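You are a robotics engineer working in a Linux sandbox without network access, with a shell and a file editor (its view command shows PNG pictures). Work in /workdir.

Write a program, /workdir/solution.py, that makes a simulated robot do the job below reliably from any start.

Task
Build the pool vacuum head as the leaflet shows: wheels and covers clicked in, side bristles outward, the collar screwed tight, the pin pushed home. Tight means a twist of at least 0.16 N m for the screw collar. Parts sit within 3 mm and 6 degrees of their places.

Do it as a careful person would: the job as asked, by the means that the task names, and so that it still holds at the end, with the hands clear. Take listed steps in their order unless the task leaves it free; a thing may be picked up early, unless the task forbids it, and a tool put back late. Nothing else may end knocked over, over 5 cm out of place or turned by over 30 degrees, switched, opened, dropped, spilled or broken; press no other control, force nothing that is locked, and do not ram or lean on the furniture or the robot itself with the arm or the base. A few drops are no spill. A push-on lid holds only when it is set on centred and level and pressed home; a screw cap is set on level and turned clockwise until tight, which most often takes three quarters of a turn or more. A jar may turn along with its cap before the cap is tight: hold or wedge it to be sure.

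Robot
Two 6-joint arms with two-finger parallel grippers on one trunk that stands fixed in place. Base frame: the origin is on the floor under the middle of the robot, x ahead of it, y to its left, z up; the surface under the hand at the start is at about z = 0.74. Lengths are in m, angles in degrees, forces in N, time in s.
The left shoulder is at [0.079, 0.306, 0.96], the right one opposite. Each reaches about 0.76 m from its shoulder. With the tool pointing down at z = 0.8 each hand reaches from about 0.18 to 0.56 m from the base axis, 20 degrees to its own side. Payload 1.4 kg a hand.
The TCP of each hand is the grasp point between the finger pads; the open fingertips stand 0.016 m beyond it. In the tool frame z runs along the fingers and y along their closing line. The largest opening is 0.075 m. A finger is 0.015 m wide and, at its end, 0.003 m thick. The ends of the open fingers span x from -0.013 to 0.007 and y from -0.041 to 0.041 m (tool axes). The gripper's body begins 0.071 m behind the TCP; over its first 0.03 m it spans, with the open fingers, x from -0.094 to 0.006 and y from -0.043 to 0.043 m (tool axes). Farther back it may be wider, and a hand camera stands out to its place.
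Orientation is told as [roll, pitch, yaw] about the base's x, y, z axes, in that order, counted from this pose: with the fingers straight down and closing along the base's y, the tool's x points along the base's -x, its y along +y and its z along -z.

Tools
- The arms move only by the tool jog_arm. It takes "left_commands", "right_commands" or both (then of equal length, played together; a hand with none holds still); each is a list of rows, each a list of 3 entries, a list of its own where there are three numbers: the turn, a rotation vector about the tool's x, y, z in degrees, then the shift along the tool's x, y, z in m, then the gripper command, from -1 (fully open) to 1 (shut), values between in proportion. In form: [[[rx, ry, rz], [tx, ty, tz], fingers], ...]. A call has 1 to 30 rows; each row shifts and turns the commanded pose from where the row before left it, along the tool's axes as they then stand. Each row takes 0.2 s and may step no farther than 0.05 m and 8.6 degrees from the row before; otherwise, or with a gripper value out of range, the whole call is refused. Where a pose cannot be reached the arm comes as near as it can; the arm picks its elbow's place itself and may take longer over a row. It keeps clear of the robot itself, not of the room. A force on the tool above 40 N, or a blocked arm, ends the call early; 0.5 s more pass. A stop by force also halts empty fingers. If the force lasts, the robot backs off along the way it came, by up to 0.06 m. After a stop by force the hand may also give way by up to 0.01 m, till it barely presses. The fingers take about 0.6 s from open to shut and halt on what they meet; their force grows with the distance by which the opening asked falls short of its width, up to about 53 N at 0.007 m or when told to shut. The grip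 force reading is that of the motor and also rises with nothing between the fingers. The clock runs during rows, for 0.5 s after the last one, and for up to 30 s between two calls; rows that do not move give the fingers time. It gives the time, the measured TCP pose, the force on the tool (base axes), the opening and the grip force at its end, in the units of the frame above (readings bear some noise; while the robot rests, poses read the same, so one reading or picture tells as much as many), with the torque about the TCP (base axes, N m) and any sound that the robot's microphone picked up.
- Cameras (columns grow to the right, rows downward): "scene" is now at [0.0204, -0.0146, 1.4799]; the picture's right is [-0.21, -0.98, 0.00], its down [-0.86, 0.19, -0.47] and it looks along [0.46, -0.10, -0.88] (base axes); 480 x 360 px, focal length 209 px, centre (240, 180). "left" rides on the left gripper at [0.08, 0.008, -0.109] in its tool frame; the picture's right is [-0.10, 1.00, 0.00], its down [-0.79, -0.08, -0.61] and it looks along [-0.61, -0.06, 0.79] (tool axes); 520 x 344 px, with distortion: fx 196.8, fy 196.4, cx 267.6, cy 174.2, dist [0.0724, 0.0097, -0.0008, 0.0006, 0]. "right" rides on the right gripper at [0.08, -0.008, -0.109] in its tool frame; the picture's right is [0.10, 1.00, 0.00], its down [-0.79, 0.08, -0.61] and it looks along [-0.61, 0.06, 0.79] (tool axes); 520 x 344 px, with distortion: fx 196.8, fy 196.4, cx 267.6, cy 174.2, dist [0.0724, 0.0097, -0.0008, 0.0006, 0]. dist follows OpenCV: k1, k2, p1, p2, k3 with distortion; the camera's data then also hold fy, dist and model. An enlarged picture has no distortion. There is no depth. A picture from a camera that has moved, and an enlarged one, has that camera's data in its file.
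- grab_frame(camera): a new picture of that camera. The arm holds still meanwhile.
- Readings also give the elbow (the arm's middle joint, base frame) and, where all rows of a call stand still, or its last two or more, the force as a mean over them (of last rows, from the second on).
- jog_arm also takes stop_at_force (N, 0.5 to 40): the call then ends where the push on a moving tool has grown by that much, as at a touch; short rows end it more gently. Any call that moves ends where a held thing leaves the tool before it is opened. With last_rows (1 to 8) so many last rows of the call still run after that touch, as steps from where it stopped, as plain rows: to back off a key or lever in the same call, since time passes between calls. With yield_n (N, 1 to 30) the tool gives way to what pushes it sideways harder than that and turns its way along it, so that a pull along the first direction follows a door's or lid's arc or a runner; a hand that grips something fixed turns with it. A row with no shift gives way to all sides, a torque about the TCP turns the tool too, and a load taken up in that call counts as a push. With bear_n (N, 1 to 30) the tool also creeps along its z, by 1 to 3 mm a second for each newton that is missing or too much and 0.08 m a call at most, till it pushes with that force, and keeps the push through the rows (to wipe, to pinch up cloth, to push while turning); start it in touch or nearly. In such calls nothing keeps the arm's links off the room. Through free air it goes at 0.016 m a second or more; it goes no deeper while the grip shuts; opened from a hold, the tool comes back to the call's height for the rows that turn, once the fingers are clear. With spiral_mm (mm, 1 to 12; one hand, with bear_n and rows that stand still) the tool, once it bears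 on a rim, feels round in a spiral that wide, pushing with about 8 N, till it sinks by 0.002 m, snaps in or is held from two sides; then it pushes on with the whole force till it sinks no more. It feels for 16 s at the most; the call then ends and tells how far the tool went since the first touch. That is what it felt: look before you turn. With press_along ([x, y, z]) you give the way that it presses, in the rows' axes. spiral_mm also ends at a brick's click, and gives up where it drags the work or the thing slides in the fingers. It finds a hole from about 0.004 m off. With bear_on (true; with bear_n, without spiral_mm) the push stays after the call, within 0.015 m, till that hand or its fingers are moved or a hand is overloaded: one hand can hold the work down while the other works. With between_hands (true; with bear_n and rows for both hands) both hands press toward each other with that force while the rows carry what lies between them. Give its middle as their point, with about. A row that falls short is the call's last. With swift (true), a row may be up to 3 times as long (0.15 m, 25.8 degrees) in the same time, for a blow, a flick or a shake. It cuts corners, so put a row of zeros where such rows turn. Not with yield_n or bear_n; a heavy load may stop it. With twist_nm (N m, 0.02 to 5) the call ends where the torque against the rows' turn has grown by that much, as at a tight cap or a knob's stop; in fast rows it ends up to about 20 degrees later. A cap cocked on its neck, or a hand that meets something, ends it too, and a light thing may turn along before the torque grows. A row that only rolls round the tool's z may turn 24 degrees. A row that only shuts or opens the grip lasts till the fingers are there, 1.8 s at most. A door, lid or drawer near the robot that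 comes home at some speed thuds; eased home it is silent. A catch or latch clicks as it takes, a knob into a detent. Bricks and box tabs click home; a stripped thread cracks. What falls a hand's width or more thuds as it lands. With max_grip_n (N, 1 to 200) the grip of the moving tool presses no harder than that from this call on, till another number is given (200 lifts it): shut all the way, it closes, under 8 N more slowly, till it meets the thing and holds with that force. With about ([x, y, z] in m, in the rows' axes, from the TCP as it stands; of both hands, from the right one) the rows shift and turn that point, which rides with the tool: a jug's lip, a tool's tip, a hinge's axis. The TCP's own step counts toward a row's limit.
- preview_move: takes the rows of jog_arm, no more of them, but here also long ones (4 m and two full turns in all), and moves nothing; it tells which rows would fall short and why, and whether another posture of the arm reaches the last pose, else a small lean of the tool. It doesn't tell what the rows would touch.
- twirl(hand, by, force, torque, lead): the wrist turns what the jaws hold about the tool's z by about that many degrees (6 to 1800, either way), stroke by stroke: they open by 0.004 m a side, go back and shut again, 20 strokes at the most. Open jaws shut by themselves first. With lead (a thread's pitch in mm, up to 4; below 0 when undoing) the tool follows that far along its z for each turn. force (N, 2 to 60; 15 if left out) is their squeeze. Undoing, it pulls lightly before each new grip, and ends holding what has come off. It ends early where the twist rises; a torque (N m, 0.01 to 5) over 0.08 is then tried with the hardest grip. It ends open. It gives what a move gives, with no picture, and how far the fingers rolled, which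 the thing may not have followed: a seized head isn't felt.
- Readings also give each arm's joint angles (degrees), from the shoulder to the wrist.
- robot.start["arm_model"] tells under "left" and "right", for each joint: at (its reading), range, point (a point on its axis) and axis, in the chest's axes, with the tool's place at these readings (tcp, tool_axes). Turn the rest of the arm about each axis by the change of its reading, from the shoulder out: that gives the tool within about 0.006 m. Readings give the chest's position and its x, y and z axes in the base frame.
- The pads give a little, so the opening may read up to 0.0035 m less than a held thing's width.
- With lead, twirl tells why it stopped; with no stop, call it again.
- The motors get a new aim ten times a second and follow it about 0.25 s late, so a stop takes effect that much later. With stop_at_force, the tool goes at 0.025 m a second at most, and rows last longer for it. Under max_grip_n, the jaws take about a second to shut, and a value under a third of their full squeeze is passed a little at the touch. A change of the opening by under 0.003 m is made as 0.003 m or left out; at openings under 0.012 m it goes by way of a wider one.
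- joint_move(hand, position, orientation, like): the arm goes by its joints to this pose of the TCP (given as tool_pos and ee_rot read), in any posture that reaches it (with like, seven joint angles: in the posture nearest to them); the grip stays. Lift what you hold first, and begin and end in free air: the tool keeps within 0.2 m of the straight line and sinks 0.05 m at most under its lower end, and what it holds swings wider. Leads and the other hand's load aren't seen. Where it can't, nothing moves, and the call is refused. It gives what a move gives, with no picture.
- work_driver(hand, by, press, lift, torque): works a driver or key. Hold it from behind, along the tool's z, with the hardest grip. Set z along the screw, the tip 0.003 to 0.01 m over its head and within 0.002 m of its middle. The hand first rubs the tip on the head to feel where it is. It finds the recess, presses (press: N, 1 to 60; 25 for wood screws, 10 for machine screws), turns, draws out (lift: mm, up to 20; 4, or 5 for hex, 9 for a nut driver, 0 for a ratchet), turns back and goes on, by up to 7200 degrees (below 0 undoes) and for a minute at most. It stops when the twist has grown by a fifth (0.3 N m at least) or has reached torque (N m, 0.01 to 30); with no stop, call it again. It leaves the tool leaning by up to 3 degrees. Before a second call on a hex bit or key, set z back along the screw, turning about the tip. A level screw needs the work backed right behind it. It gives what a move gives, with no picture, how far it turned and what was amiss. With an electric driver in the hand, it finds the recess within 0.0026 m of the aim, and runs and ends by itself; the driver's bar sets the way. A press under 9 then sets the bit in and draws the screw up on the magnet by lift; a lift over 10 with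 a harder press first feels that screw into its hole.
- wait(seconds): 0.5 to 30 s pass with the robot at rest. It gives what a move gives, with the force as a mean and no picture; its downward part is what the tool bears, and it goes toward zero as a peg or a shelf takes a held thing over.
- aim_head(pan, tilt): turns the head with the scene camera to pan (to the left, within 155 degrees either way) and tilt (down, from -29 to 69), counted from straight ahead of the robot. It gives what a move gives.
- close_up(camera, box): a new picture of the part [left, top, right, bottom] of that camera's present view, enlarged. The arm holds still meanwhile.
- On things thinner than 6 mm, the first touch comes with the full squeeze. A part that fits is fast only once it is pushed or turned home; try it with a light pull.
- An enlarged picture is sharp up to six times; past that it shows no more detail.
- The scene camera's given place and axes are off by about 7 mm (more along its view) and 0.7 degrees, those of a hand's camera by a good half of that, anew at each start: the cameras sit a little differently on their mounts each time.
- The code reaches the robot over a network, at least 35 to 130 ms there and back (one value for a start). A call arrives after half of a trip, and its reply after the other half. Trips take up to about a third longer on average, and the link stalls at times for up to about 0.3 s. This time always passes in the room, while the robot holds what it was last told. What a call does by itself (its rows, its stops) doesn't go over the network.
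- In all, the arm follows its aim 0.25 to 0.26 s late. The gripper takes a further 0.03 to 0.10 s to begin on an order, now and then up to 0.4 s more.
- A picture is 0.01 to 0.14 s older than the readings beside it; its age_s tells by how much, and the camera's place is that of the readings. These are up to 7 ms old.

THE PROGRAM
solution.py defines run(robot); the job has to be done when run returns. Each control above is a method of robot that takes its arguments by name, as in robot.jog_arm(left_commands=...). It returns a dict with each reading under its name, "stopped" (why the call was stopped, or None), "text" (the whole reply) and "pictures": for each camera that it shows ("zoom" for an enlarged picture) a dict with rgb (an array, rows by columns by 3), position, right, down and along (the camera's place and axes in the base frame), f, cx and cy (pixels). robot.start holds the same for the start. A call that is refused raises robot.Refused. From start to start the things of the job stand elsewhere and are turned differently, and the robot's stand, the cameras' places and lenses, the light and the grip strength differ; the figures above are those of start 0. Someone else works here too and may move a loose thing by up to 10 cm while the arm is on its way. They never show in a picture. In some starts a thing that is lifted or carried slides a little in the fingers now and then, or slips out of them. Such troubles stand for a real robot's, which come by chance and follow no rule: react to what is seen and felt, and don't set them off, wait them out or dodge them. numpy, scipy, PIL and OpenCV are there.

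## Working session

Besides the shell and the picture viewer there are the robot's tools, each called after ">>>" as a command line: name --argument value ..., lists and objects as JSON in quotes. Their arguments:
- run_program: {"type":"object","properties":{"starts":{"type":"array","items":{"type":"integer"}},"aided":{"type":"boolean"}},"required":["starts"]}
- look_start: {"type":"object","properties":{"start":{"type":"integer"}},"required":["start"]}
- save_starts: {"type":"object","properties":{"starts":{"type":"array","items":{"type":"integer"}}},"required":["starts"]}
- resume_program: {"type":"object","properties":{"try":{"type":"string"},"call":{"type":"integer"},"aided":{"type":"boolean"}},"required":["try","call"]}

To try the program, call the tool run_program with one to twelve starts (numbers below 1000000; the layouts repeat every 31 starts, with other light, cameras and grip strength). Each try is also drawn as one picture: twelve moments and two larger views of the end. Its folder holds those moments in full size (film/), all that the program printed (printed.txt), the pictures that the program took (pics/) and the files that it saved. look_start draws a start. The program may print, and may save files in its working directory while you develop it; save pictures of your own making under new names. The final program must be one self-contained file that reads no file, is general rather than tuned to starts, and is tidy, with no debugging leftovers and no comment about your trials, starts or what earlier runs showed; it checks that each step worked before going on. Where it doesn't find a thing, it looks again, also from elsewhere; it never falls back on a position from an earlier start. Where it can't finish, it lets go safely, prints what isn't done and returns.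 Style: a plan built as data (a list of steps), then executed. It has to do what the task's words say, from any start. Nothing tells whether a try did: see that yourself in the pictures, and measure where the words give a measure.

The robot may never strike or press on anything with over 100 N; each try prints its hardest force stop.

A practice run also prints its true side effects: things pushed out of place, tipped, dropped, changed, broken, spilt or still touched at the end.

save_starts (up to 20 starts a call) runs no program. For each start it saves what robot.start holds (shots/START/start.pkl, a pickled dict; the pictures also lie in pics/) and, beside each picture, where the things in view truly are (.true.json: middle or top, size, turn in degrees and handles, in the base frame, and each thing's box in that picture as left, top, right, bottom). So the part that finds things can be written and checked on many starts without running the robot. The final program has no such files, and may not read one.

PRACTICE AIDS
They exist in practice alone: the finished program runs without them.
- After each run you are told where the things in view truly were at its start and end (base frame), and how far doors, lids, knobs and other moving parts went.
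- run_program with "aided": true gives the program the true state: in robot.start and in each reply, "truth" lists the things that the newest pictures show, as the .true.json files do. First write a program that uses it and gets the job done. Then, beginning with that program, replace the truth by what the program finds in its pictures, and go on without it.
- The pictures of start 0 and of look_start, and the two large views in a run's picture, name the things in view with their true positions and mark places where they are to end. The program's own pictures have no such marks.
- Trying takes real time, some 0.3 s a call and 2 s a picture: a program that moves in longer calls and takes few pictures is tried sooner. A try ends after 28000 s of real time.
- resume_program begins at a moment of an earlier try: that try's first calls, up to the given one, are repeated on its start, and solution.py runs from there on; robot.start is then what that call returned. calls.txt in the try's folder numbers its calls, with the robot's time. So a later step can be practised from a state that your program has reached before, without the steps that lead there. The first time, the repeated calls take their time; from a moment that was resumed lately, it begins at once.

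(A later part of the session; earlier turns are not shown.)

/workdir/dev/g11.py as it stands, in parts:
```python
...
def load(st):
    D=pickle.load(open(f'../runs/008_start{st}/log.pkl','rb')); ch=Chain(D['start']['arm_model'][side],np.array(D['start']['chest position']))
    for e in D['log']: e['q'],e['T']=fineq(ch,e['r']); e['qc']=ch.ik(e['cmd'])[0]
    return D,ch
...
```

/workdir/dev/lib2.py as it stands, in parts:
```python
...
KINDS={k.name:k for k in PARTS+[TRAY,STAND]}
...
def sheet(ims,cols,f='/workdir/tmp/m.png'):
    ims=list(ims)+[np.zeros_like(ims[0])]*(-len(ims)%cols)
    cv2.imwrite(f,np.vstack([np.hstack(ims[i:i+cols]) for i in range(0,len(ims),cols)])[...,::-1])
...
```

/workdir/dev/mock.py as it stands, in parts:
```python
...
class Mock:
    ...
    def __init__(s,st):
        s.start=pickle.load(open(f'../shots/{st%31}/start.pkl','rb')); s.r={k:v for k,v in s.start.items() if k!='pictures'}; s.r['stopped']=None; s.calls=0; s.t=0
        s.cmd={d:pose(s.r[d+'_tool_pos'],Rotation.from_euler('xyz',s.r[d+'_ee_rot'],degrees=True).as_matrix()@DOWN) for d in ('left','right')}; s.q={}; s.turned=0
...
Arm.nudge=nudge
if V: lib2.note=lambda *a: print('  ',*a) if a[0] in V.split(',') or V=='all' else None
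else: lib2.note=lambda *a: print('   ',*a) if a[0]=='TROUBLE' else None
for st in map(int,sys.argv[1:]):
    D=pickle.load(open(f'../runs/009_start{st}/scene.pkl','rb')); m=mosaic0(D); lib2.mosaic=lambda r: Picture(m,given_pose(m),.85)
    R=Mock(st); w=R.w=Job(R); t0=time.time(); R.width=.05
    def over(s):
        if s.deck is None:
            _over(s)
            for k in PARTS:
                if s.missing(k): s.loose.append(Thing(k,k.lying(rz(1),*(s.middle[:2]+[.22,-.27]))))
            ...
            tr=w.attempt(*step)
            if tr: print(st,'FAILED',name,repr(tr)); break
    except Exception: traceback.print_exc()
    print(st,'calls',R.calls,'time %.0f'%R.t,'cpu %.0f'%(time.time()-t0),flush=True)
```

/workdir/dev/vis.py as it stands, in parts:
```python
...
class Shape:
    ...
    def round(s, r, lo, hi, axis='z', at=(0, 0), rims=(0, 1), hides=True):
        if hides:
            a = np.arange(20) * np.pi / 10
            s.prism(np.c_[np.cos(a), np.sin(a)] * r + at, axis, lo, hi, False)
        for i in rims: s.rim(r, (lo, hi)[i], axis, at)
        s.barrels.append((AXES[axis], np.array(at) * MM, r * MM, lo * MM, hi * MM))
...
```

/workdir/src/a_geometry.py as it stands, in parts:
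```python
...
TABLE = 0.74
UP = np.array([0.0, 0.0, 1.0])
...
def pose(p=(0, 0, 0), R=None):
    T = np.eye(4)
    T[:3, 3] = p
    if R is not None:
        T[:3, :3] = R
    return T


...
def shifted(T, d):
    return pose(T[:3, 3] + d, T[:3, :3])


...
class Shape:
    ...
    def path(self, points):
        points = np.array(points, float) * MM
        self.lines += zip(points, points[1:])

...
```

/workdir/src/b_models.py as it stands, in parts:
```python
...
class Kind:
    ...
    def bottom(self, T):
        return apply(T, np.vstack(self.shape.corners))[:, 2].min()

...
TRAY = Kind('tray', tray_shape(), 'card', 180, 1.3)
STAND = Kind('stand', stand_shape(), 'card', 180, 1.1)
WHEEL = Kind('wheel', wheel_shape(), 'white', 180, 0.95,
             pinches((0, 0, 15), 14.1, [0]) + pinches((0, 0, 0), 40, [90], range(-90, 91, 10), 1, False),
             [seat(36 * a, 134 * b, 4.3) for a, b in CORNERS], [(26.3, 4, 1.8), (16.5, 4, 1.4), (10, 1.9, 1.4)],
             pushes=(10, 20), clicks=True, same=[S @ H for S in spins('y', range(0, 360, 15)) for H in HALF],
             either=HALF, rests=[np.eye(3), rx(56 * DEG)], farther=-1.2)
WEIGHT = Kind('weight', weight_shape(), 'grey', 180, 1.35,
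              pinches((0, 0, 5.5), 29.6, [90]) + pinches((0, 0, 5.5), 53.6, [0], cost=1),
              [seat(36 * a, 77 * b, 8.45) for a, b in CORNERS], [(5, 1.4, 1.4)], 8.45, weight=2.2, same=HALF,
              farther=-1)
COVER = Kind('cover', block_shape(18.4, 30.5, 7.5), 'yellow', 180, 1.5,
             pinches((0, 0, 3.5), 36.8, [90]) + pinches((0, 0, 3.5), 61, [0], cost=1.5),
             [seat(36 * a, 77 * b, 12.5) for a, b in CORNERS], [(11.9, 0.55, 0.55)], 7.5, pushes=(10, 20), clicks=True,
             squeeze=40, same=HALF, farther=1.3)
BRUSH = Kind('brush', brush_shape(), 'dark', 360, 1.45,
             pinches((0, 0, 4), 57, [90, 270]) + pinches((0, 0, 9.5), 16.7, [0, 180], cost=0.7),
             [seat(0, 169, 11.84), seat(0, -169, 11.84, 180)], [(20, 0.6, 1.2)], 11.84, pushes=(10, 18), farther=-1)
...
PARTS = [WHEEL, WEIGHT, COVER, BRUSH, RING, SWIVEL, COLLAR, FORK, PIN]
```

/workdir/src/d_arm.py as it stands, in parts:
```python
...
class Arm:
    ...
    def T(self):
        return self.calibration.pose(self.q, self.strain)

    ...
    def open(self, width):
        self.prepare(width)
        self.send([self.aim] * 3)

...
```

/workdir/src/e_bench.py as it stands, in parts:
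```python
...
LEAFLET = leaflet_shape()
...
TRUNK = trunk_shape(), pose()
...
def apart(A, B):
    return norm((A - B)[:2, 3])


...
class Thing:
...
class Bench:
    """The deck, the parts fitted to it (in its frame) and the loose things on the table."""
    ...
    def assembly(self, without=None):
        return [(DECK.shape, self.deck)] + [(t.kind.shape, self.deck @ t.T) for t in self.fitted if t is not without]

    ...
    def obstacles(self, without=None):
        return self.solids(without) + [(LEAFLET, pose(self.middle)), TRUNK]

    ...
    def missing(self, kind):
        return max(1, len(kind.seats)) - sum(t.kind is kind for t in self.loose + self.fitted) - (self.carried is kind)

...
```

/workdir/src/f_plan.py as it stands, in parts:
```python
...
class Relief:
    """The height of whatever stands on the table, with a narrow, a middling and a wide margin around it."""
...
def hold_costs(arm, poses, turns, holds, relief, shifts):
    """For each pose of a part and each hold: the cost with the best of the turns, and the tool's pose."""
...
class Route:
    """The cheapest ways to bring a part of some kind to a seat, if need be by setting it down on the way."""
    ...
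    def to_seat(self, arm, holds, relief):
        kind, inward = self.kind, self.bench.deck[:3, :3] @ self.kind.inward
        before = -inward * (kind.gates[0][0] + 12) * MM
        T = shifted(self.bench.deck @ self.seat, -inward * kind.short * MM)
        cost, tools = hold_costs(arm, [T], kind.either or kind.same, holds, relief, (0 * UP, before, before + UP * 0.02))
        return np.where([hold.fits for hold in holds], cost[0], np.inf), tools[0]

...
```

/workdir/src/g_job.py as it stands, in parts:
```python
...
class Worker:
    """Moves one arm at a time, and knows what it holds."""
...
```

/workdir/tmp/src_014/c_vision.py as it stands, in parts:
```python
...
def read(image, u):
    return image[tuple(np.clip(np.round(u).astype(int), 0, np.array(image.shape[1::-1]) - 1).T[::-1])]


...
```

>>> run_program --starts '[32,36,39,42,44,46,48,50]'

```text
start 32: the program ran to its end; ended at 16 s after 14 calls; force stops 0; side effects: none; picture: runs/016_start32/film.png
truly, at the start (base frame, m): vacuum head deck middle [0.381, -0.106, 0.771], turned -90.0 degrees; ballast weight middle [0.278, 0.285, 0.748], turned -24.0 degrees; ballast weight middle [0.387, 0.45, 0.748], turned -81.0 degrees; ballast weight middle [0.335, 0.357, 0.748], turned -68.0 degrees; ballast weight middle [0.626, 0.396, 0.748], turned -109.0 degrees; side brush middle [0.3, -0.452, 0.752], turned -93.0 degrees; side brush middle [0.479, -0.367, 0.752], turned 149.0 degrees; slip ring middle [0.525, 0.025, 0.756], turned -108.0 degrees; hose swivel middle [0.549, -0.109, 0.769], turned -87.0 degrees; pole fork middle [0.561, -0.296, 0.802], turned -109.0 degrees; fork pin middle [0.569, -0.375, 0.748], turned 80.0 degrees; vacuum wheel middle [0.307, 0.095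, 0.76], turned 167.0 degrees; weight cover middle [0.269, -0.364, 0.748], turned 57.0 degrees; vacuum wheel middle [0.254, 0.2, 0.76], turned 100.0 degrees; weight cover middle [0.264, -0.571, 0.748], turned 134.0 degrees; vacuum wheel middle [0.591, 0.152, 0.76], turned -34.0 degrees
truly, at the end (base frame, m): vacuum head deck middle [0.381, -0.106, 0.771], turned -90.0 degrees; ballast weight middle [0.278, 0.285, 0.748], turned -24.0 degrees; ballast weight middle [0.387, 0.45, 0.748], turned -81.0 degrees; ballast weight middle [0.335, 0.357, 0.748], turned -68.0 degrees; ballast weight middle [0.626, 0.396, 0.748], turned -109.0 degrees; side brush middle [0.3, -0.452, 0.752], turned -93.0 degrees; side brush middle [0.479, -0.367, 0.752], turned 149.0 degrees; slip ring middle [0.525, 0.025, 0.756], turned -108.0 degrees; hose swivel middle [0.549, -0.109, 0.769], turned -87.0 degrees; pole fork middle [0.561, -0.296, 0.802], turned -109.0 degrees; fork pin middle [0.569, -0.375, 0.748], turned 80.0 degrees; vacuum wheel middle [0.307, 0.095, 0.76], turned 167.0 degrees; weight cover middle [0.269, -0.364, 0.748], turned 57.0 degrees; vacuum wheel middle [0.254, 0.2, 0.76], turned 100.0 degrees; weight cover middle [0.264, -0.571, 0.748], turned 134.0 degrees; vacuum wheel middle [0.591, 0.152, 0.76], turned -34.0 degrees

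start 36: the program ran to its end; ended at 15 s after 14 calls; force stops 0; side effects: none; picture: runs/016_start36/film.png
truly, at the start (base frame, m): vacuum head deck middle [0.416, 0.071, 0.771], turned -90.0 degrees; ballast weight middle [0.299, 0.422, 0.748], turned 138.0 degrees; ballast weight middle [0.473, 0.628, 0.748], turned 95.0 degrees; ballast weight middle [0.488, 0.481, 0.748], turned 33.0 degrees; ballast weight middle [0.715, 0.474, 0.748], turned -168.0 degrees; side brush middle [0.624, -0.153, 0.752], turned 94.0 degrees; side brush middle [0.585, -0.379, 0.752], turned -2.0 degrees; slip ring middle [0.591, 0.232, 0.756], turned -97.0 degrees; hose swivel middle [0.536, 0.13, 0.769], turned -115.0 degrees; pole fork middle [0.56, -0.114, 0.802], turned -94.0 degrees; fork pin middle [0.378, -0.409, 0.748], turned 118.0 degrees; vacuum wheel middle [0.278, 0.516, 0.76], turned -53.0 degrees; weight cover middle [0.415, -0.349, 0.748], turned 15.0 degrees; vacuum wheel middle [0.584, 0.468, 0.76], turned 143.0 degrees; weight cover middle [0.493, -0.203, 0.748], turned -38.0 degrees; vacuum wheel middle [0.515, 0.557, 0.76], turned 119.0 degrees
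truly, at the end (base frame, m): vacuum head deck middle [0.416, 0.071, 0.771], turned -90.0 degrees; ballast weight middle [0.299, 0.422, 0.748], turned 138.0 degrees; ballast weight middle [0.473, 0.628, 0.748], turned 95.0 degrees; ballast weight middle [0.488, 0.481, 0.748], turned 33.0 degrees; ballast weight middle [0.715, 0.474, 0.748], turned -168.0 degrees; side brush middle [0.624, -0.153, 0.752], turned 94.0 degrees; side brush middle [0.585, -0.379, 0.752], turned -2.0 degrees; slip ring middle [0.591, 0.232, 0.756], turned -97.0 degrees; hose swivel middle [0.536, 0.13, 0.769], turned -115.0 degrees; pole fork middle [0.56, -0.114, 0.802], turned -94.0 degrees; fork pin middle [0.378, -0.409, 0.748], turned 118.0 degrees; vacuum wheel middle [0.278, 0.516, 0.76], turned -53.0 degrees; weight cover middle [0.415, -0.349, 0.748], turned 15.0 degrees; vacuum wheel middle [0.584, 0.468, 0.76], turned 143.0 degrees; weight cover middle [0.493, -0.203, 0.748], turned -38.0 degrees; vacuum wheel middle [0.515, 0.557, 0.76], turned 119.0 degrees

start 39: the program ran to its end; ended at 16 s after 14 calls; force stops 0; side effects: none; picture: runs/016_start39/film.png
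truly, at the start (base frame, m): vacuum head deck middle [0.416, 0.0, 0.771], turned -90.0 degrees; ballast weight middle [0.331, 0.54, 0.748], turned 53.0 degrees; ballast weight middle [0.714, 0.326, 0.748], turned 0.0 degrees; ballast weight middle [0.591, 0.376, 0.748], turned 160.0 degrees; ballast weight middle [0.532, 0.501, 0.748], turned 172.0 degrees; side brush middle [0.513, -0.444, 0.752], turned 178.0 degrees; side brush middle [0.392, -0.309, 0.752], turned -64.0 degrees; slip ring middle [0.577, 0.137, 0.756], turned -108.0 degrees; hose swivel middle [0.581, 0.024, 0.769], turned -61.0 degrees; pole fork middle [0.562, -0.195, 0.802], turned -83.0 degrees; fork pin middle [0.491, -0.238, 0.748], turned 139.0 degrees; vacuum wheel middle [0.484, 0.389, 0.76], turned -96.0 degrees; weight cover middle [0.307, -0.208, 0.748], turned -68.0 degrees; vacuum wheel middle [0.362, 0.45, 0.76], turned -121.0 degrees; weight cover middle [0.617, -0.298, 0.748], turned 102.0 degrees; vacuum wheel middle [0.632, 0.248, 0.76], turned -153.0 degrees
truly, at the end (base frame, m): vacuum head deck middle [0.416, 0.0, 0.771], turned -90.0 degrees; ballast weight middle [0.331, 0.54, 0.748], turned 53.0 degrees; ballast weight middle [0.714, 0.326, 0.748], turned 0.0 degrees; ballast weight middle [0.591, 0.376, 0.748], turned 160.0 degrees; ballast weight middle [0.532, 0.501, 0.748], turned 172.0 degrees; side brush middle [0.513, -0.444, 0.752], turned 178.0 degrees; side brush middle [0.392, -0.309, 0.752], turned -64.0 degrees; slip ring middle [0.577, 0.137, 0.756], turned -108.0 degrees; hose swivel middle [0.581, 0.024, 0.769], turned -61.0 degrees; pole fork middle [0.562, -0.195, 0.802], turned -83.0 degrees; fork pin middle [0.491, -0.238, 0.748], turned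 139.0 degrees; vacuum wheel middle [0.484, 0.389, 0.76], turned -96.0 degrees; weight cover middle [0.307, -0.208, 0.748], turned -68.0 degrees; vacuum wheel middle [0.362, 0.45, 0.76], turned -121.0 degrees; weight cover middle [0.617, -0.298, 0.748], turned 102.0 degrees; vacuum wheel middle [0.632, 0.248, 0.76], turned -153.0 degrees

start 42: the program ran to its end; ended at 16 s after 14 calls; force stops 0; side effects: none; picture: runs/016_start42/film.png
truly, at the start (base frame, m): vacuum head deck middle [0.381, 0.035, 0.771], turned -90.0 degrees; ballast weight middle [0.232, 0.342, 0.748], turned 77.0 degrees; ballast weight middle [0.442, 0.509, 0.748], turned 68.0 degrees; ballast weight middle [0.606, 0.385, 0.748], turned -147.0 degrees; ballast weight middle [0.546, 0.423, 0.748], turned -111.0 degrees; side brush middle [0.269, -0.372, 0.752], turned -97.0 degrees; side brush middle [0.456, -0.365, 0.752], turned 139.0 degrees; slip ring middle [0.538, 0.177, 0.756], turned -80.0 degrees; hose swivel middle [0.48, 0.052, 0.769], turned -99.0 degrees; pole fork middle [0.544, -0.155, 0.802], turned -106.0 degrees; fork pin middle [0.642, -0.281, 0.748], turned -147.0 degrees; vacuum wheel middle [0.291, 0.384, 0.76], turned 124.0 degrees; weight cover middle [0.28, -0.176, 0.748], turned -59.0 degrees; vacuum wheel middle [0.614, 0.286, 0.76], turned 76.0 degrees; weight cover middle [0.333, -0.255, 0.748], turned -1.0 degrees; vacuum wheel middle [0.269, 0.483, 0.76], turned 64.0 degrees
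truly, at the end (base frame, m): vacuum head deck middle [0.381, 0.035, 0.771], turned -90.0 degrees; ballast weight middle [0.232, 0.342, 0.748], turned 77.0 degrees; ballast weight middle [0.442, 0.509, 0.748], turned 68.0 degrees; ballast weight middle [0.606, 0.385, 0.748], turned -147.0 degrees; ballast weight middle [0.546, 0.423, 0.748], turned -111.0 degrees; side brush middle [0.269, -0.372, 0.752], turned -97.0 degrees; side brush middle [0.456, -0.365, 0.752], turned 139.0 degrees; slip ring middle [0.538, 0.177, 0.756], turned -80.0 degrees; hose swivel middle [0.48, 0.052, 0.769], turned -99.0 degrees; pole fork middle [0.544, -0.155, 0.802], turned -106.0 degrees; fork pin middle [0.642, -0.281, 0.748], turned -147.0 degrees; vacuum wheel middle [0.291, 0.384, 0.76], turned 124.0 degrees; weight cover middle [0.28, -0.176, 0.748], turned -59.0 degrees; vacuum wheel middle [0.614, 0.286, 0.76], turned 76.0 degrees; weight cover middle [0.333, -0.255, 0.748], turned -1.0 degrees; vacuum wheel middle [0.269, 0.483, 0.76], turned 64.0 degrees

start 44: the program ran to its end; ended at 16 s after 14 calls; force stops 0; side effects: none; picture: runs/016_start44/film.png
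truly, at the start (base frame, m): vacuum head deck middle [0.346, 0.0, 0.771], turned -90.0 degrees; ballast weight middle [0.389, 0.338, 0.748], turned 8.0 degrees; ballast weight middle [0.316, 0.453, 0.748], turned -61.0 degrees; ballast weight middle [0.614, 0.289, 0.748], turned -42.0 degrees; ballast weight middle [0.555, 0.432, 0.748], turned 41.0 degrees; side brush middle [0.59, -0.488, 0.752], turned -91.0 degrees; side brush middle [0.354, -0.559, 0.752], turned -129.0 degrees; slip ring middle [0.495, 0.14, 0.756], turned -88.0 degrees; hose swivel middle [0.536, 0.066, 0.769], turned -97.0 degrees; pole fork middle [0.474, -0.183, 0.802], turned -104.0 degrees; fork pin middle [0.361, -0.444, 0.748], turned 15.0 degrees; vacuum wheel middle [0.456, 0.424, 0.76], turned 164.0 degrees; weight cover middle [0.426, -0.274, 0.748], turned -4.0 degrees; vacuum wheel middle [0.216, 0.425, 0.76], turned 139.0 degrees; weight cover middle [0.268, -0.463, 0.748], turned 164.0 degrees; vacuum wheel middle [0.442, 0.208, 0.76], turned -140.0 degrees
truly, at the end (base frame, m): vacuum head deck middle [0.346, 0.0, 0.771], turned -90.0 degrees; ballast weight middle [0.389, 0.338, 0.748], turned 8.0 degrees; ballast weight middle [0.316, 0.453, 0.748], turned -61.0 degrees; ballast weight middle [0.614, 0.289, 0.748], turned -42.0 degrees; ballast weight middle [0.555, 0.432, 0.748], turned 41.0 degrees; side brush middle [0.59, -0.488, 0.752], turned -91.0 degrees; side brush middle [0.354, -0.559, 0.752], turned -129.0 degrees; slip ring middle [0.495, 0.14, 0.756], turned -88.0 degrees; hose swivel middle [0.536, 0.066, 0.769], turned -97.0 degrees; pole fork middle [0.474, -0.183, 0.802], turned -104.0 degrees; fork pin middle [0.361, -0.444, 0.748], turned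 15.0 degrees; vacuum wheel middle [0.456, 0.424, 0.76], turned 164.0 degrees; weight cover middle [0.426, -0.274, 0.748], turned -4.0 degrees; vacuum wheel middle [0.216, 0.425, 0.76], turned 139.0 degrees; weight cover middle [0.268, -0.463, 0.748], turned 164.0 degrees; vacuum wheel middle [0.442, 0.208, 0.76], turned -140.0 degrees

start 46: the program ran to its end; ended at 14 s after 14 calls; force stops 0; side effects: none; picture: runs/016_start46/film.png
truly, at the start (base frame, m): vacuum head deck middle [0.381, -0.177, 0.771], turned -90.0 degrees; ballast weight middle [0.261, 0.13, 0.748], turned -11.0 degrees; ballast weight middle [0.27, 0.265, 0.748], turned -75.0 degrees; ballast weight middle [0.467, 0.257, 0.748], turned -125.0 degrees; ballast weight middle [0.489, 0.373, 0.748], turned -160.0 degrees; side brush middle [0.484, -0.622, 0.752], turned -60.0 degrees; side brush middle [0.492, -0.467, 0.752], turned -159.0 degrees; slip ring middle [0.537, -0.052, 0.756], turned -94.0 degrees; hose swivel middle [0.62, 0.109, 0.769], turned -130.0 degrees; pole fork middle [0.545, -0.349, 0.802], turned -117.0 degrees; vacuum wheel middle [0.241, 0.029, 0.76], turned 149.0 degrees; weight cover middle [0.286, -0.423, 0.748], turned -78.0 degrees; vacuum wheel middle [0.408, 0.304, 0.76], turned -72.0 degrees; vacuum wheel middle [0.513, -0.008, 0.76], turned 0.0 degrees; weight cover middle [0.326, -0.539, 0.748], turned -143.0 degrees; vacuum wheel middle [0.583, 0.247, 0.76], turned 47.0 degrees
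truly, at the end (base frame, m): vacuum head deck middle [0.381, -0.177, 0.771], turned -90.0 degrees; ballast weight middle [0.261, 0.13, 0.748], turned -11.0 degrees; ballast weight middle [0.27, 0.265, 0.748], turned -75.0 degrees; ballast weight middle [0.467, 0.257, 0.748], turned -125.0 degrees; ballast weight middle [0.489, 0.373, 0.748], turned -160.0 degrees; side brush middle [0.484, -0.622, 0.752], turned -60.0 degrees; side brush middle [0.492, -0.467, 0.752], turned -159.0 degrees; slip ring middle [0.537, -0.052, 0.756], turned -94.0 degrees; hose swivel middle [0.62, 0.109, 0.769], turned -130.0 degrees; pole fork middle [0.545, -0.349, 0.802], turned -117.0 degrees; fork pin middle [0.629, -0.463, 0.748], turned -172.0 degrees; vacuum wheel middle [0.241, 0.029, 0.76], turned 149.0 degrees; weight cover middle [0.286, -0.423, 0.748], turned -78.0 degrees; vacuum wheel middle [0.408, 0.304, 0.76], turned -72.0 degrees; weight cover middle [0.254, -0.718, 0.748], turned -36.0 degrees; vacuum wheel middle [0.513, -0.008, 0.76], turned 0.0 degrees

start 48: the program ran to its end; ended at 16 s after 14 calls; force stops 0; side effects: none; picture: runs/016_start48/film.png
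truly, at the start (base frame, m): vacuum head deck middle [0.381, -0.035, 0.771], turned -90.0 degrees; ballast weight middle [0.324, 0.374, 0.748], turned -61.0 degrees; ballast weight middle [0.32, 0.492, 0.748], turned -15.0 degrees; ballast weight middle [0.595, 0.283, 0.748], turned -56.0 degrees; ballast weight middle [0.506, 0.391, 0.748], turned -173.0 degrees; side brush middle [0.546, -0.474, 0.752], turned 57.0 degrees; side brush middle [0.326, -0.565, 0.752], turned 168.0 degrees; slip ring middle [0.543, 0.093, 0.756], turned -83.0 degrees; hose swivel middle [0.58, -0.042, 0.769], turned -69.0 degrees; pole fork middle [0.548, -0.234, 0.802], turned -69.0 degrees; fork pin middle [0.496, -0.418, 0.748], turned 151.0 degrees; vacuum wheel middle [0.503, 0.278, 0.76], turned -96.0 degrees; weight cover middle [0.647, -0.326, 0.748], turned -1.0 degrees; vacuum wheel middle [0.276, 0.128, 0.757], turned 158.0 degrees; weight cover middle [0.276, -0.331, 0.748], turned -154.0 degrees; vacuum wheel middle [0.384, 0.291, 0.76], turned -13.0 degrees
truly, at the end (base frame, m): vacuum head deck middle [0.381, -0.035, 0.771], turned -90.0 degrees; ballast weight middle [0.324, 0.374, 0.748], turned -61.0 degrees; ballast weight middle [0.32, 0.492, 0.748], turned -15.0 degrees; ballast weight middle [0.595, 0.283, 0.748], turned -56.0 degrees; ballast weight middle [0.506, 0.391, 0.748], turned -173.0 degrees; side brush middle [0.546, -0.474, 0.752], turned 57.0 degrees; side brush middle [0.326, -0.565, 0.752], turned 168.0 degrees; slip ring middle [0.543, 0.093, 0.756], turned -83.0 degrees; hose swivel middle [0.58, -0.042, 0.769], turned -69.0 degrees; pole fork middle [0.548, -0.234, 0.802], turned -69.0 degrees; fork pin middle [0.496, -0.418, 0.748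], turned 151.0 degrees; vacuum wheel middle [0.503, 0.278, 0.76], turned -96.0 degrees; weight cover middle [0.647, -0.326, 0.748], turned -1.0 degrees; vacuum wheel middle [0.276, 0.128, 0.757], turned 158.0 degrees; weight cover middle [0.276, -0.331, 0.748], turned -154.0 degrees; vacuum wheel middle [0.384, 0.291, 0.76], turned -13.0 degrees

start 50: the program ran to its end; ended at 15 s after 14 calls; force stops 0; side effects: none; picture: runs/016_start50/film.png
truly, at the start (base frame, m): vacuum head deck middle [0.452, -0.106, 0.771], turned -90.0 degrees; ballast weight middle [0.46, 0.229, 0.748], turned 8.0 degrees; ballast weight middle [0.423, 0.438, 0.748], turned -119.0 degrees; ballast weight middle [0.342, 0.308, 0.748], turned -12.0 degrees; ballast weight middle [0.511, 0.461, 0.748], turned -110.0 degrees; side brush middle [0.438, -0.505, 0.752], turned -91.0 degrees; side brush middle [0.623, -0.356, 0.752], turned 156.0 degrees; slip ring middle [0.604, 0.029, 0.756], turned -93.0 degrees; hose swivel middle [0.655, -0.085, 0.769], turned -61.0 degrees; pole fork middle [0.547, -0.329, 0.802], turned -110.0 degrees; vacuum wheel middle [0.705, 0.214, 0.76], turned 162.0 degrees; weight cover middle [0.386, -0.388, 0.748], turned -136.0 degrees; vacuum wheel middle [0.606, 0.274, 0.76], turned -108.0 degrees; weight cover middle [0.343, -0.53, 0.748], turned -56.0 degrees; vacuum wheel middle [0.543, 0.373, 0.76], turned 36.0 degrees; weight cover middle [0.529, -0.398, 0.748], turned -49.0 degrees
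truly, at the end (base frame, m): vacuum head deck middle [0.452, -0.106, 0.771], turned -90.0 degrees; ballast weight middle [0.46, 0.229, 0.748], turned 8.0 degrees; ballast weight middle [0.423, 0.438, 0.748], turned -119.0 degrees; ballast weight middle [0.342, 0.308, 0.748], turned -12.0 degrees; ballast weight middle [0.511, 0.461, 0.748], turned -110.0 degrees; side brush middle [0.438, -0.505, 0.752], turned -91.0 degrees; side brush middle [0.623, -0.356, 0.752], turned 156.0 degrees; slip ring middle [0.604, 0.029, 0.756], turned -93.0 degrees; hose swivel middle [0.655, -0.085, 0.769], turned -61.0 degrees; pole fork middle [0.547, -0.329, 0.802], turned -110.0 degrees; vacuum wheel middle [0.705, 0.214, 0.76], turned 162.0 degrees; weight cover middle [0.386, -0.388, 0.748], turned -136.0 degrees; vacuum wheel middle [0.606, 0.274, 0.76], turned -108.0 degrees; weight cover middle [0.343, -0.53, 0.748], turned -56.0 degrees; vacuum wheel middle [0.543, 0.373, 0.76], turned 36.0 degrees; weight cover middle [0.529, -0.398, 0.748], turned -49.0 degrees
```

```bash
cd /workdir/dev; python - <<'E'
s=open('mock.py').read()
s=s.replace("open(f'../runs/009_start{st}/scene.pkl','rb')","open(glob.glob(f'../runs/*_start{st}/scene.pkl')[0],'rb')")
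s=s.replace("""            _over(s)
""","""            f=f'../tmp/over{st}.pkl'
            if os.path.exists(f):
                s.deck,s.middle,L=pickle.load(open(f,'rb')); s.loose=[Thing(KINDS[n],T) for n,T in L]
            else:
                _over(s); pickle.dump((s.deck,s.middle,[(t.kind.name,t.T) for t in s.loose]),open(f,'wb'))
            print(st,'missing',[k.name for k in PARTS if s.missing(k)],end=' ')
""")
s=s.replace("if V: lib2.note","RELAYS=[]\n_sd=Worker.set_down\ndef sd(s,*a): RELAYS.append(s.kind.name); return _sd(s,*a)\nWorker.set_down=sd\nif V: lib2.note")
s=s.replace("flush=True)","'relays',*RELAYS,flush=True); RELAYS.clear()")
open('mock.py','w').write(s)
E
export OMP_NUM_THREADS=1; (python mock.py 31 32 33 34 35 36 37 38 39 40 > ../tmp/o1.txt 2>&1 &  python mock.py 41 42 43 44 45 46 47 48 49 50 > ../tmp/o2.txt 2>&1; wait); cat ../tmp/o1.txt ../tmp/o2.txt | uniq
```

```text
31 missing ['pin'] 31 calls 508 time 1324 cpu 43 relays wheel wheel wheel cover pin
32 missing [] 32 calls 448 time 1163 cpu 35 relays
33 missing [] 33 calls 488 time 1275 cpu 40 relays wheel cover pin
34 missing ['brush'] 34 calls 516 time 1339 cpu 31 relays weight brush brush pin
35 missing [] 35 calls 540 time 1385 cpu 47 relays wheel wheel cover cover brush brush
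36 missing []     TROUBLE Trouble('the cover is out of reach')
    TROUBLE Trouble('the cover is out of reach')
36 FAILED fit the cover no. 3 Trouble('the cover is out of reach')
36 calls 285 time 749 cpu 27 relays cover cover
37 missing [] 37 calls 517 time 1356 cpu 36 relays cover cover cover brush pin
38 missing [] 38 calls 467 time 1186 cpu 33 relays brush
39 missing []     TROUBLE Trouble('the weight is out of reach')
    TROUBLE Trouble('the weight is out of reach')
39 FAILED fit the weight no. 4 Trouble('the weight is out of reach')
39 calls 184 time 518 cpu 30 relays
40 missing [] 40 calls 469 time 1224 cpu 40 relays pin
41 missing []     TROUBLE Trouble('the cover is out of reach')
    TROUBLE Trouble('the cover is out of reach')
41 FAILED fit the cover no. 4 Trouble('the cover is out of reach')
41 calls 339 time 891 cpu 38 relays wheel wheel wheel weight cover
42 missing [] 42 calls 503 time 1314 cpu 41 relays cover cover
43 missing [] 43 calls 488 time 1286 cpu 37 relays wheel wheel weight pin
44 missing [] 44 calls 456 time 1191 cpu 32 relays pin
45 missing [] 45 calls 490 time 1263 cpu 38 relays wheel wheel weight cover
46 missing [] 46 calls 442 time 1164 cpu 29 relays
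47 missing []     TROUBLE Trouble('the pin is out of reach')
    TROUBLE Trouble('the pin is out of reach')
47 FAILED fit the pin Trouble('the pin is out of reach')
47 calls 458 time 1223 cpu 33 relays cover brush
48 missing []     TROUBLE Trouble('the wheel is out of reach')
    TROUBLE Trouble('the wheel is out of reach')
48 FAILED fit the wheel no. 4 Trouble('the wheel is out of reach')
48 calls 125 time 370 cpu 26 relays
49 missing [] 49 calls 512 time 1320 cpu 31 relays cover cover brush pin
50 missing []     TROUBLE Trouble('the brush is out of reach')
    TROUBLE Trouble('the brush is out of reach')
50 FAILED fit the brush no. 2 Trouble('the brush is out of reach')
50 calls 365 time 970 cpu 43 relays wheel wheel weight cover
```

```bash
cd /workdir/dev; cat > l3.py <<'E'
from lib2 import *
class R:
    pass
for st in range(31,51):
    R.start=pickle.load(open(f'../shots/{st%31}/start.pkl','rb')); arms=[Arm(R,s) for s in ('left','right')]
    B=Bench(None); B.deck,B.middle,L=pickle.load(open(f'../tmp/over{st}.pkl','rb')); B.loose=[Thing(KINDS[n],T) for n,T in L]
    for t in B.loose:
        k=t.kind
        if k not in PARTS: continue
        later=PARTS[PARTS.index(k)+1:]+[TRAY,STAND]
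        res=[]
        for solids in ([TRUNK],[TRUNK,(LEAFLET,pose(B.middle))]+B.assembly(),[TRUNK,(LEAFLET,pose(B.middle))]+B.assembly()+[(o.kind.shape,o.T) for o in B.loose if o.kind in later]):
            rel=Relief(solids); T=shifted(t.T,UP*max(0,TABLE-k.bottom(t.T)))
            res.append(min(hold_costs(a,[T],k.same,k.pinches,rel,Route.LIFTS)[0].min() for a in arms))
        if res[-1]>5:
            c=t.T[:3,3]; s=np.array([.06,.3*np.sign(c[1])]); r=np.hypot(*(c[:2]-s)); rad=np.degrees(np.arctan2(*(c[:2]-s)[::-1]))
            near=[(o.kind.name,round(apart(o.T,t.T),3)) for o in B.loose if o is not t and o.kind in later and apart(o.T,t.T)<.13]
            print(st,k.name,c,'r %.3f'%r,'yaw-rad %.0f'%((np.degrees(np.arctan2(t.T[1,0],t.T[0,0]))-rad+90)%180-90),'tilt %.0f'%np.degrees(np.arccos(t.T[2,2])),np.array(res),near,'mid',B.middle[:2])
E
OMP_NUM_THREADS=1 python l3.py; python - <<'E'
import pickle,numpy as np
s=pickle.load(open('/workdir/shots/0/start.pkl','rb')); print(s['arm_model']['left']['range'])
E
```

```text
36 brush [ 0.64 -0.17  0.75] r 0.591 yaw-rad -9 tilt 0 [1.75 1.75  inf] [('fork', 0.079)] mid [0.43 0.06]
39 weight [0.74 0.33 0.75] r 0.679 yaw-rad 88 tilt 0 [3.96 3.96  inf] [] mid [ 0.44 -0.  ]
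41 cover [ 0.76 -0.51  0.75] r 0.729 yaw-rad 64 tilt 0 [inf inf inf] [] mid [ 0.42 -0.14]
47 pin [ 0.68 -0.22  0.75] r 0.624 yaw-rad 33 tilt 0 [inf inf inf] [] mid [0.38 0.11]
50 pin [ 0.66 -0.42  0.75] r 0.611 yaw-rad -2 tilt 0 [inf inf inf] [] mid [ 0.46 -0.11]
50 brush [ 0.63 -0.37  0.75] r 0.577 yaw-rad 69 tilt 0 [0.99 0.99  inf] [('fork', 0.086), ('pin', 0.057)] mid [ 0.46 -0.11]
[[-148.0, 173.0], [-88.0, 118.0], [0.0, 0.0], [2.0, 175.0], [-88.0, 88.0], [2.0, 178.0], [-118.0, 118.0]]
```

```bash
cd /workdir/dev; python - <<'E'
s=open('mock.py').read()
s=s.replace("""            if tr: print(st,'FAILED',name,repr(tr)); break
""","""            if tr:
                print(st,'FAILED',name,repr(tr)); pickle.dump((w.bench.deck,w.bench.middle,[(t.kind.name,t.T) for t in w.bench.loose],[(t.kind.name,t.T) for t in w.bench.fitted]),open(f'../tmp/fail{st}.pkl','wb')); break
""")
open('mock.py','w').write(s)
E
export OMP_NUM_THREADS=1; (python mock.py 36 39 > ../tmp/o1.txt 2>&1 &  python mock.py 48 50 > ../tmp/o2.txt 2>&1; wait)
cat > l4.py <<'E'
from lib2 import *
class R: pass
ims=[]
for st,kind in ((36,COVER),(39,WEIGHT),(48,WHEEL),(50,BRUSH)):
    R.start=pickle.load(open(f'../shots/{st%31}/start.pkl','rb')); arms=[Arm(R,s) for s in ('left','right')]
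    B=Bench(None); B.deck,B.middle,L,F=pickle.load(open(f'../tmp/fail{st}.pkl','rb')); B.loose=[Thing(KINDS[n],T) for n,T in L]; B.fitted=[Thing(KINDS[n],T) for n,T in F]
    seats=[S for S in kind.seats if not any(t.kind is kind and apart(t.T,S)<.01 for t in B.fitted)]
    for S in seats:
        r=Route(B,arms,kind,S); print(st,'seat',S[:3,3],[r.to_seat(a,kind.pinches,Relief(B.obstacles()))[0].min() for a in arms])
    for t in B.loose:
        if t.kind is kind:
            print('  thing',t.T[:3,3],'tilt %.0f'%np.degrees(np.arcsin(t.T[2,1])),[hold_costs(a,[shifted(t.T,UP*max(0,TABLE-kind.bottom(t.T)))],kind.same,kind.pinches,Relief(B.obstacles(t)),Route.LIFTS)[0].min() for a in arms])
    m=Relief(B.obstacles()).maps[0]; im=cv2.applyColorMap(np.clip((m-TABLE)*2000,0,255).astype(np.uint8),cv2.COLORMAP_JET)[150:850,250:650].transpose(1,0,2)[::-1,::-1].copy()
    for t in B.loose:
        u=(int(700-((t.T[1,3]+1)/.002-150)),int(400-((t.T[0,3]+.4)/.002-250))); cv2.putText(im,t.kind.name,u,0,.4,(255,255,255))
    ims.append(im[...,::-1])
sheet(ims,2)
E
python l4.py
```

```text
36 seat [ 0.04 -0.08  0.01] [np.float64(inf), np.float64(inf)]
36 seat [-0.04 -0.08  0.01] [np.float64(0.8671172666195145), np.float64(0.8)]
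  thing [ 0.38 -0.28  0.75] tilt 0 [np.float64(inf), np.float64(0.00021397525788576077)]
  thing [ 0.43 -0.36  0.75] tilt -0 [np.float64(inf), np.float64(0.0001833591360692824)]
39 seat [0.04 0.08 0.01] [np.float64(0.04452774788611142), np.float64(1.003269707915252)]
  thing [0.74 0.33 0.75] tilt -0 [np.float64(inf), np.float64(inf)]
48 seat [0.04 0.13 0.  ] [np.float64(0.0), np.float64(0.999999999999885)]
  thing [0.28 0.14 0.76] tilt -57 [np.float64(1.200306023953402), np.float64(1.2464090554859153)]
50 seat [ 0.   -0.17  0.01] [np.float64(inf), np.float64(0.8)]
  thing [ 0.63 -0.37  0.75] tilt -0 [np.float64(inf), np.float64(inf)]
```

View /workdir/tmp/m.png

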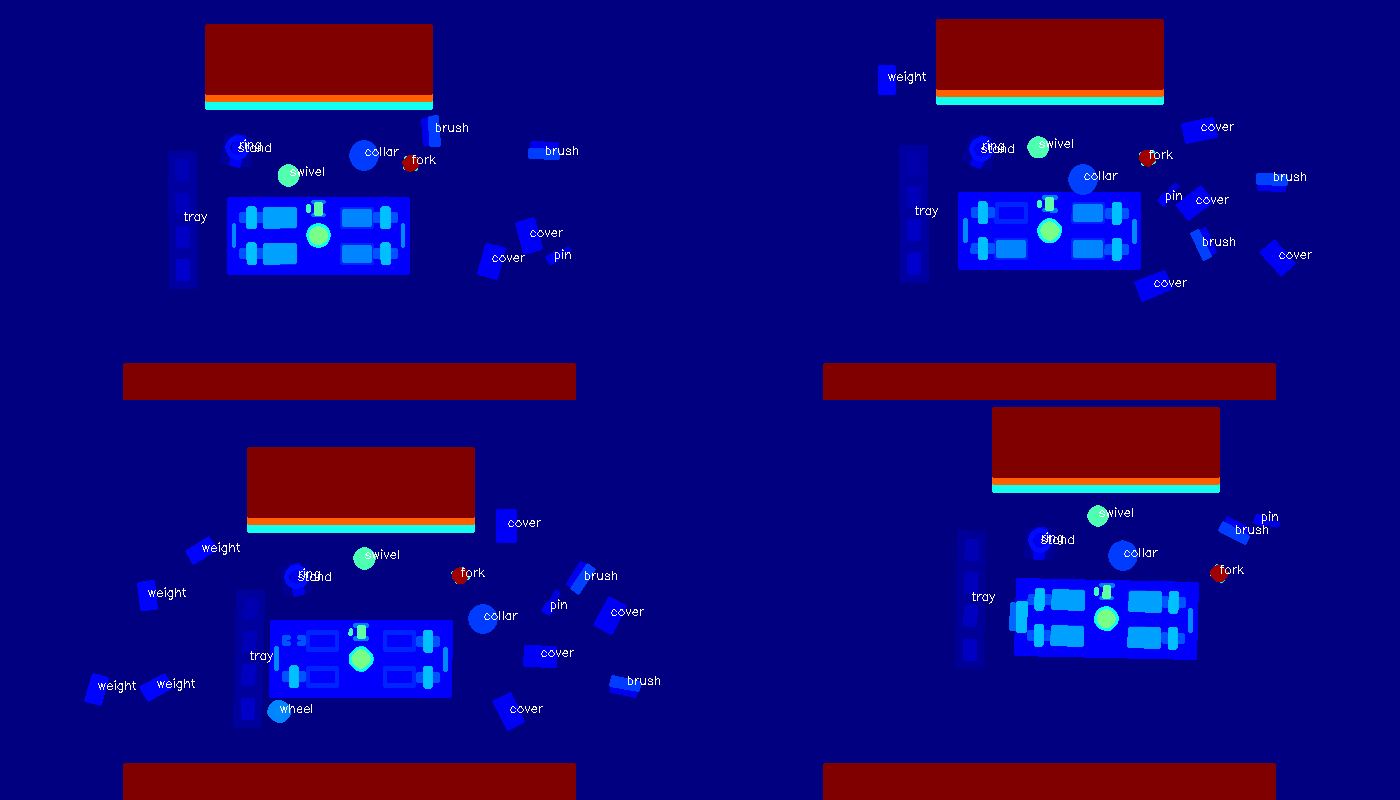

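```bash
cd /workdir; ls; wc -l src/*.py dev/*.py tools/*; ls runs | tail -20
```

```text
dev
pics
runs
shots
solution.py
src
start0
tmp
tools
   186 src/a_geometry.py
   276 src/b_models.py
   305 src/c_vision.py
   334 src/d_arm.py
   189 src/e_bench.py
   220 src/f_plan.py
   424 src/g_job.py
   158 src/h_steps.py
   109 dev/base.py
    20 dev/draw.py
    38 dev/f1.py
    23 dev/g1.py
    17 dev/g10.py
    22 dev/g11.py
    18 dev/g12.py
    29 dev/g13.py
    14 dev/g14.py
     8 dev/g15.py
    15 dev/g2.py
    16 dev/g3.py
    24 dev/g4.py
    20 dev/g5.py
    23 dev/g6.py
    30 dev/g7.py
    16 dev/g8.py
    18 dev/g9.py
    36 dev/geofit.py
    34 dev/geofit2.py
    27 dev/h1.py
    25 dev/h10.py
    20 dev/h11.py
     7 dev/h12.py
    23 dev/h13.py
    11 dev/h2.py
    14 dev/h3.py
     9 dev/h4.py
     5 dev/h5.py
     7 dev/h6.py
    27 dev/h7.py
    20 dev/h8.py
    16 dev/h9.py
    70 dev/hooks.py
    35 dev/i1.py
    16 dev/i2.py
    20 dev/i3.py
    38 dev/i4.py
     7 dev/i5.py
     9 dev/i6.py
    26 dev/j1.py
    18 dev/j2.py
    10 dev/j3.py
    12 dev/j4.py
     7 dev/j5.py
    26 dev/j6.py
    21 dev/k1.py
    22 dev/k10.py
    16 dev/k2.py
    16 dev/k3.py
    29 dev/k4.py
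    12 dev/k5.py
    14 dev/k6.py
    10 dev/k7.py
    17 dev/k8.py
    17 dev/k9.py
    11 dev/l1.py
    17 dev/l2.py
    18 dev/l3.py
    17 dev/l4.py
    12 dev/lib.py
    27 dev/lib2.py
    13 dev/main1.py
     2 dev/main2.py
    73 dev/mock.py
     6 dev/mv.py
    41 dev/parts.py
    22 dev/probe1.py
    37 dev/shapes.py
     6 dev/v1.py
     9 dev/v2.py
    12 dev/v3.py
     9 dev/v4.py
   165 dev/vis.py
    28 dev/x1.py
    18 dev/x2.py
    49 dev/x3.py
    45 dev/x4.py
    35 dev/x5.py
     5 dev/x6.py
    29 dev/x_nudge.py
     9 dev/x_scene.py
    11 tools/build.py
     3 tools/lg.sh
    10 tools/mont.py
  4040 total
013_start40
013_start49
014_start31
014_start33
014_start34
014_start35
014_start40
014_start49
015_start31
015_start33
015_start34
015_start40
016_start32
016_start36
016_start39
016_start42
016_start44
016_start46
016_start48
016_start50
```

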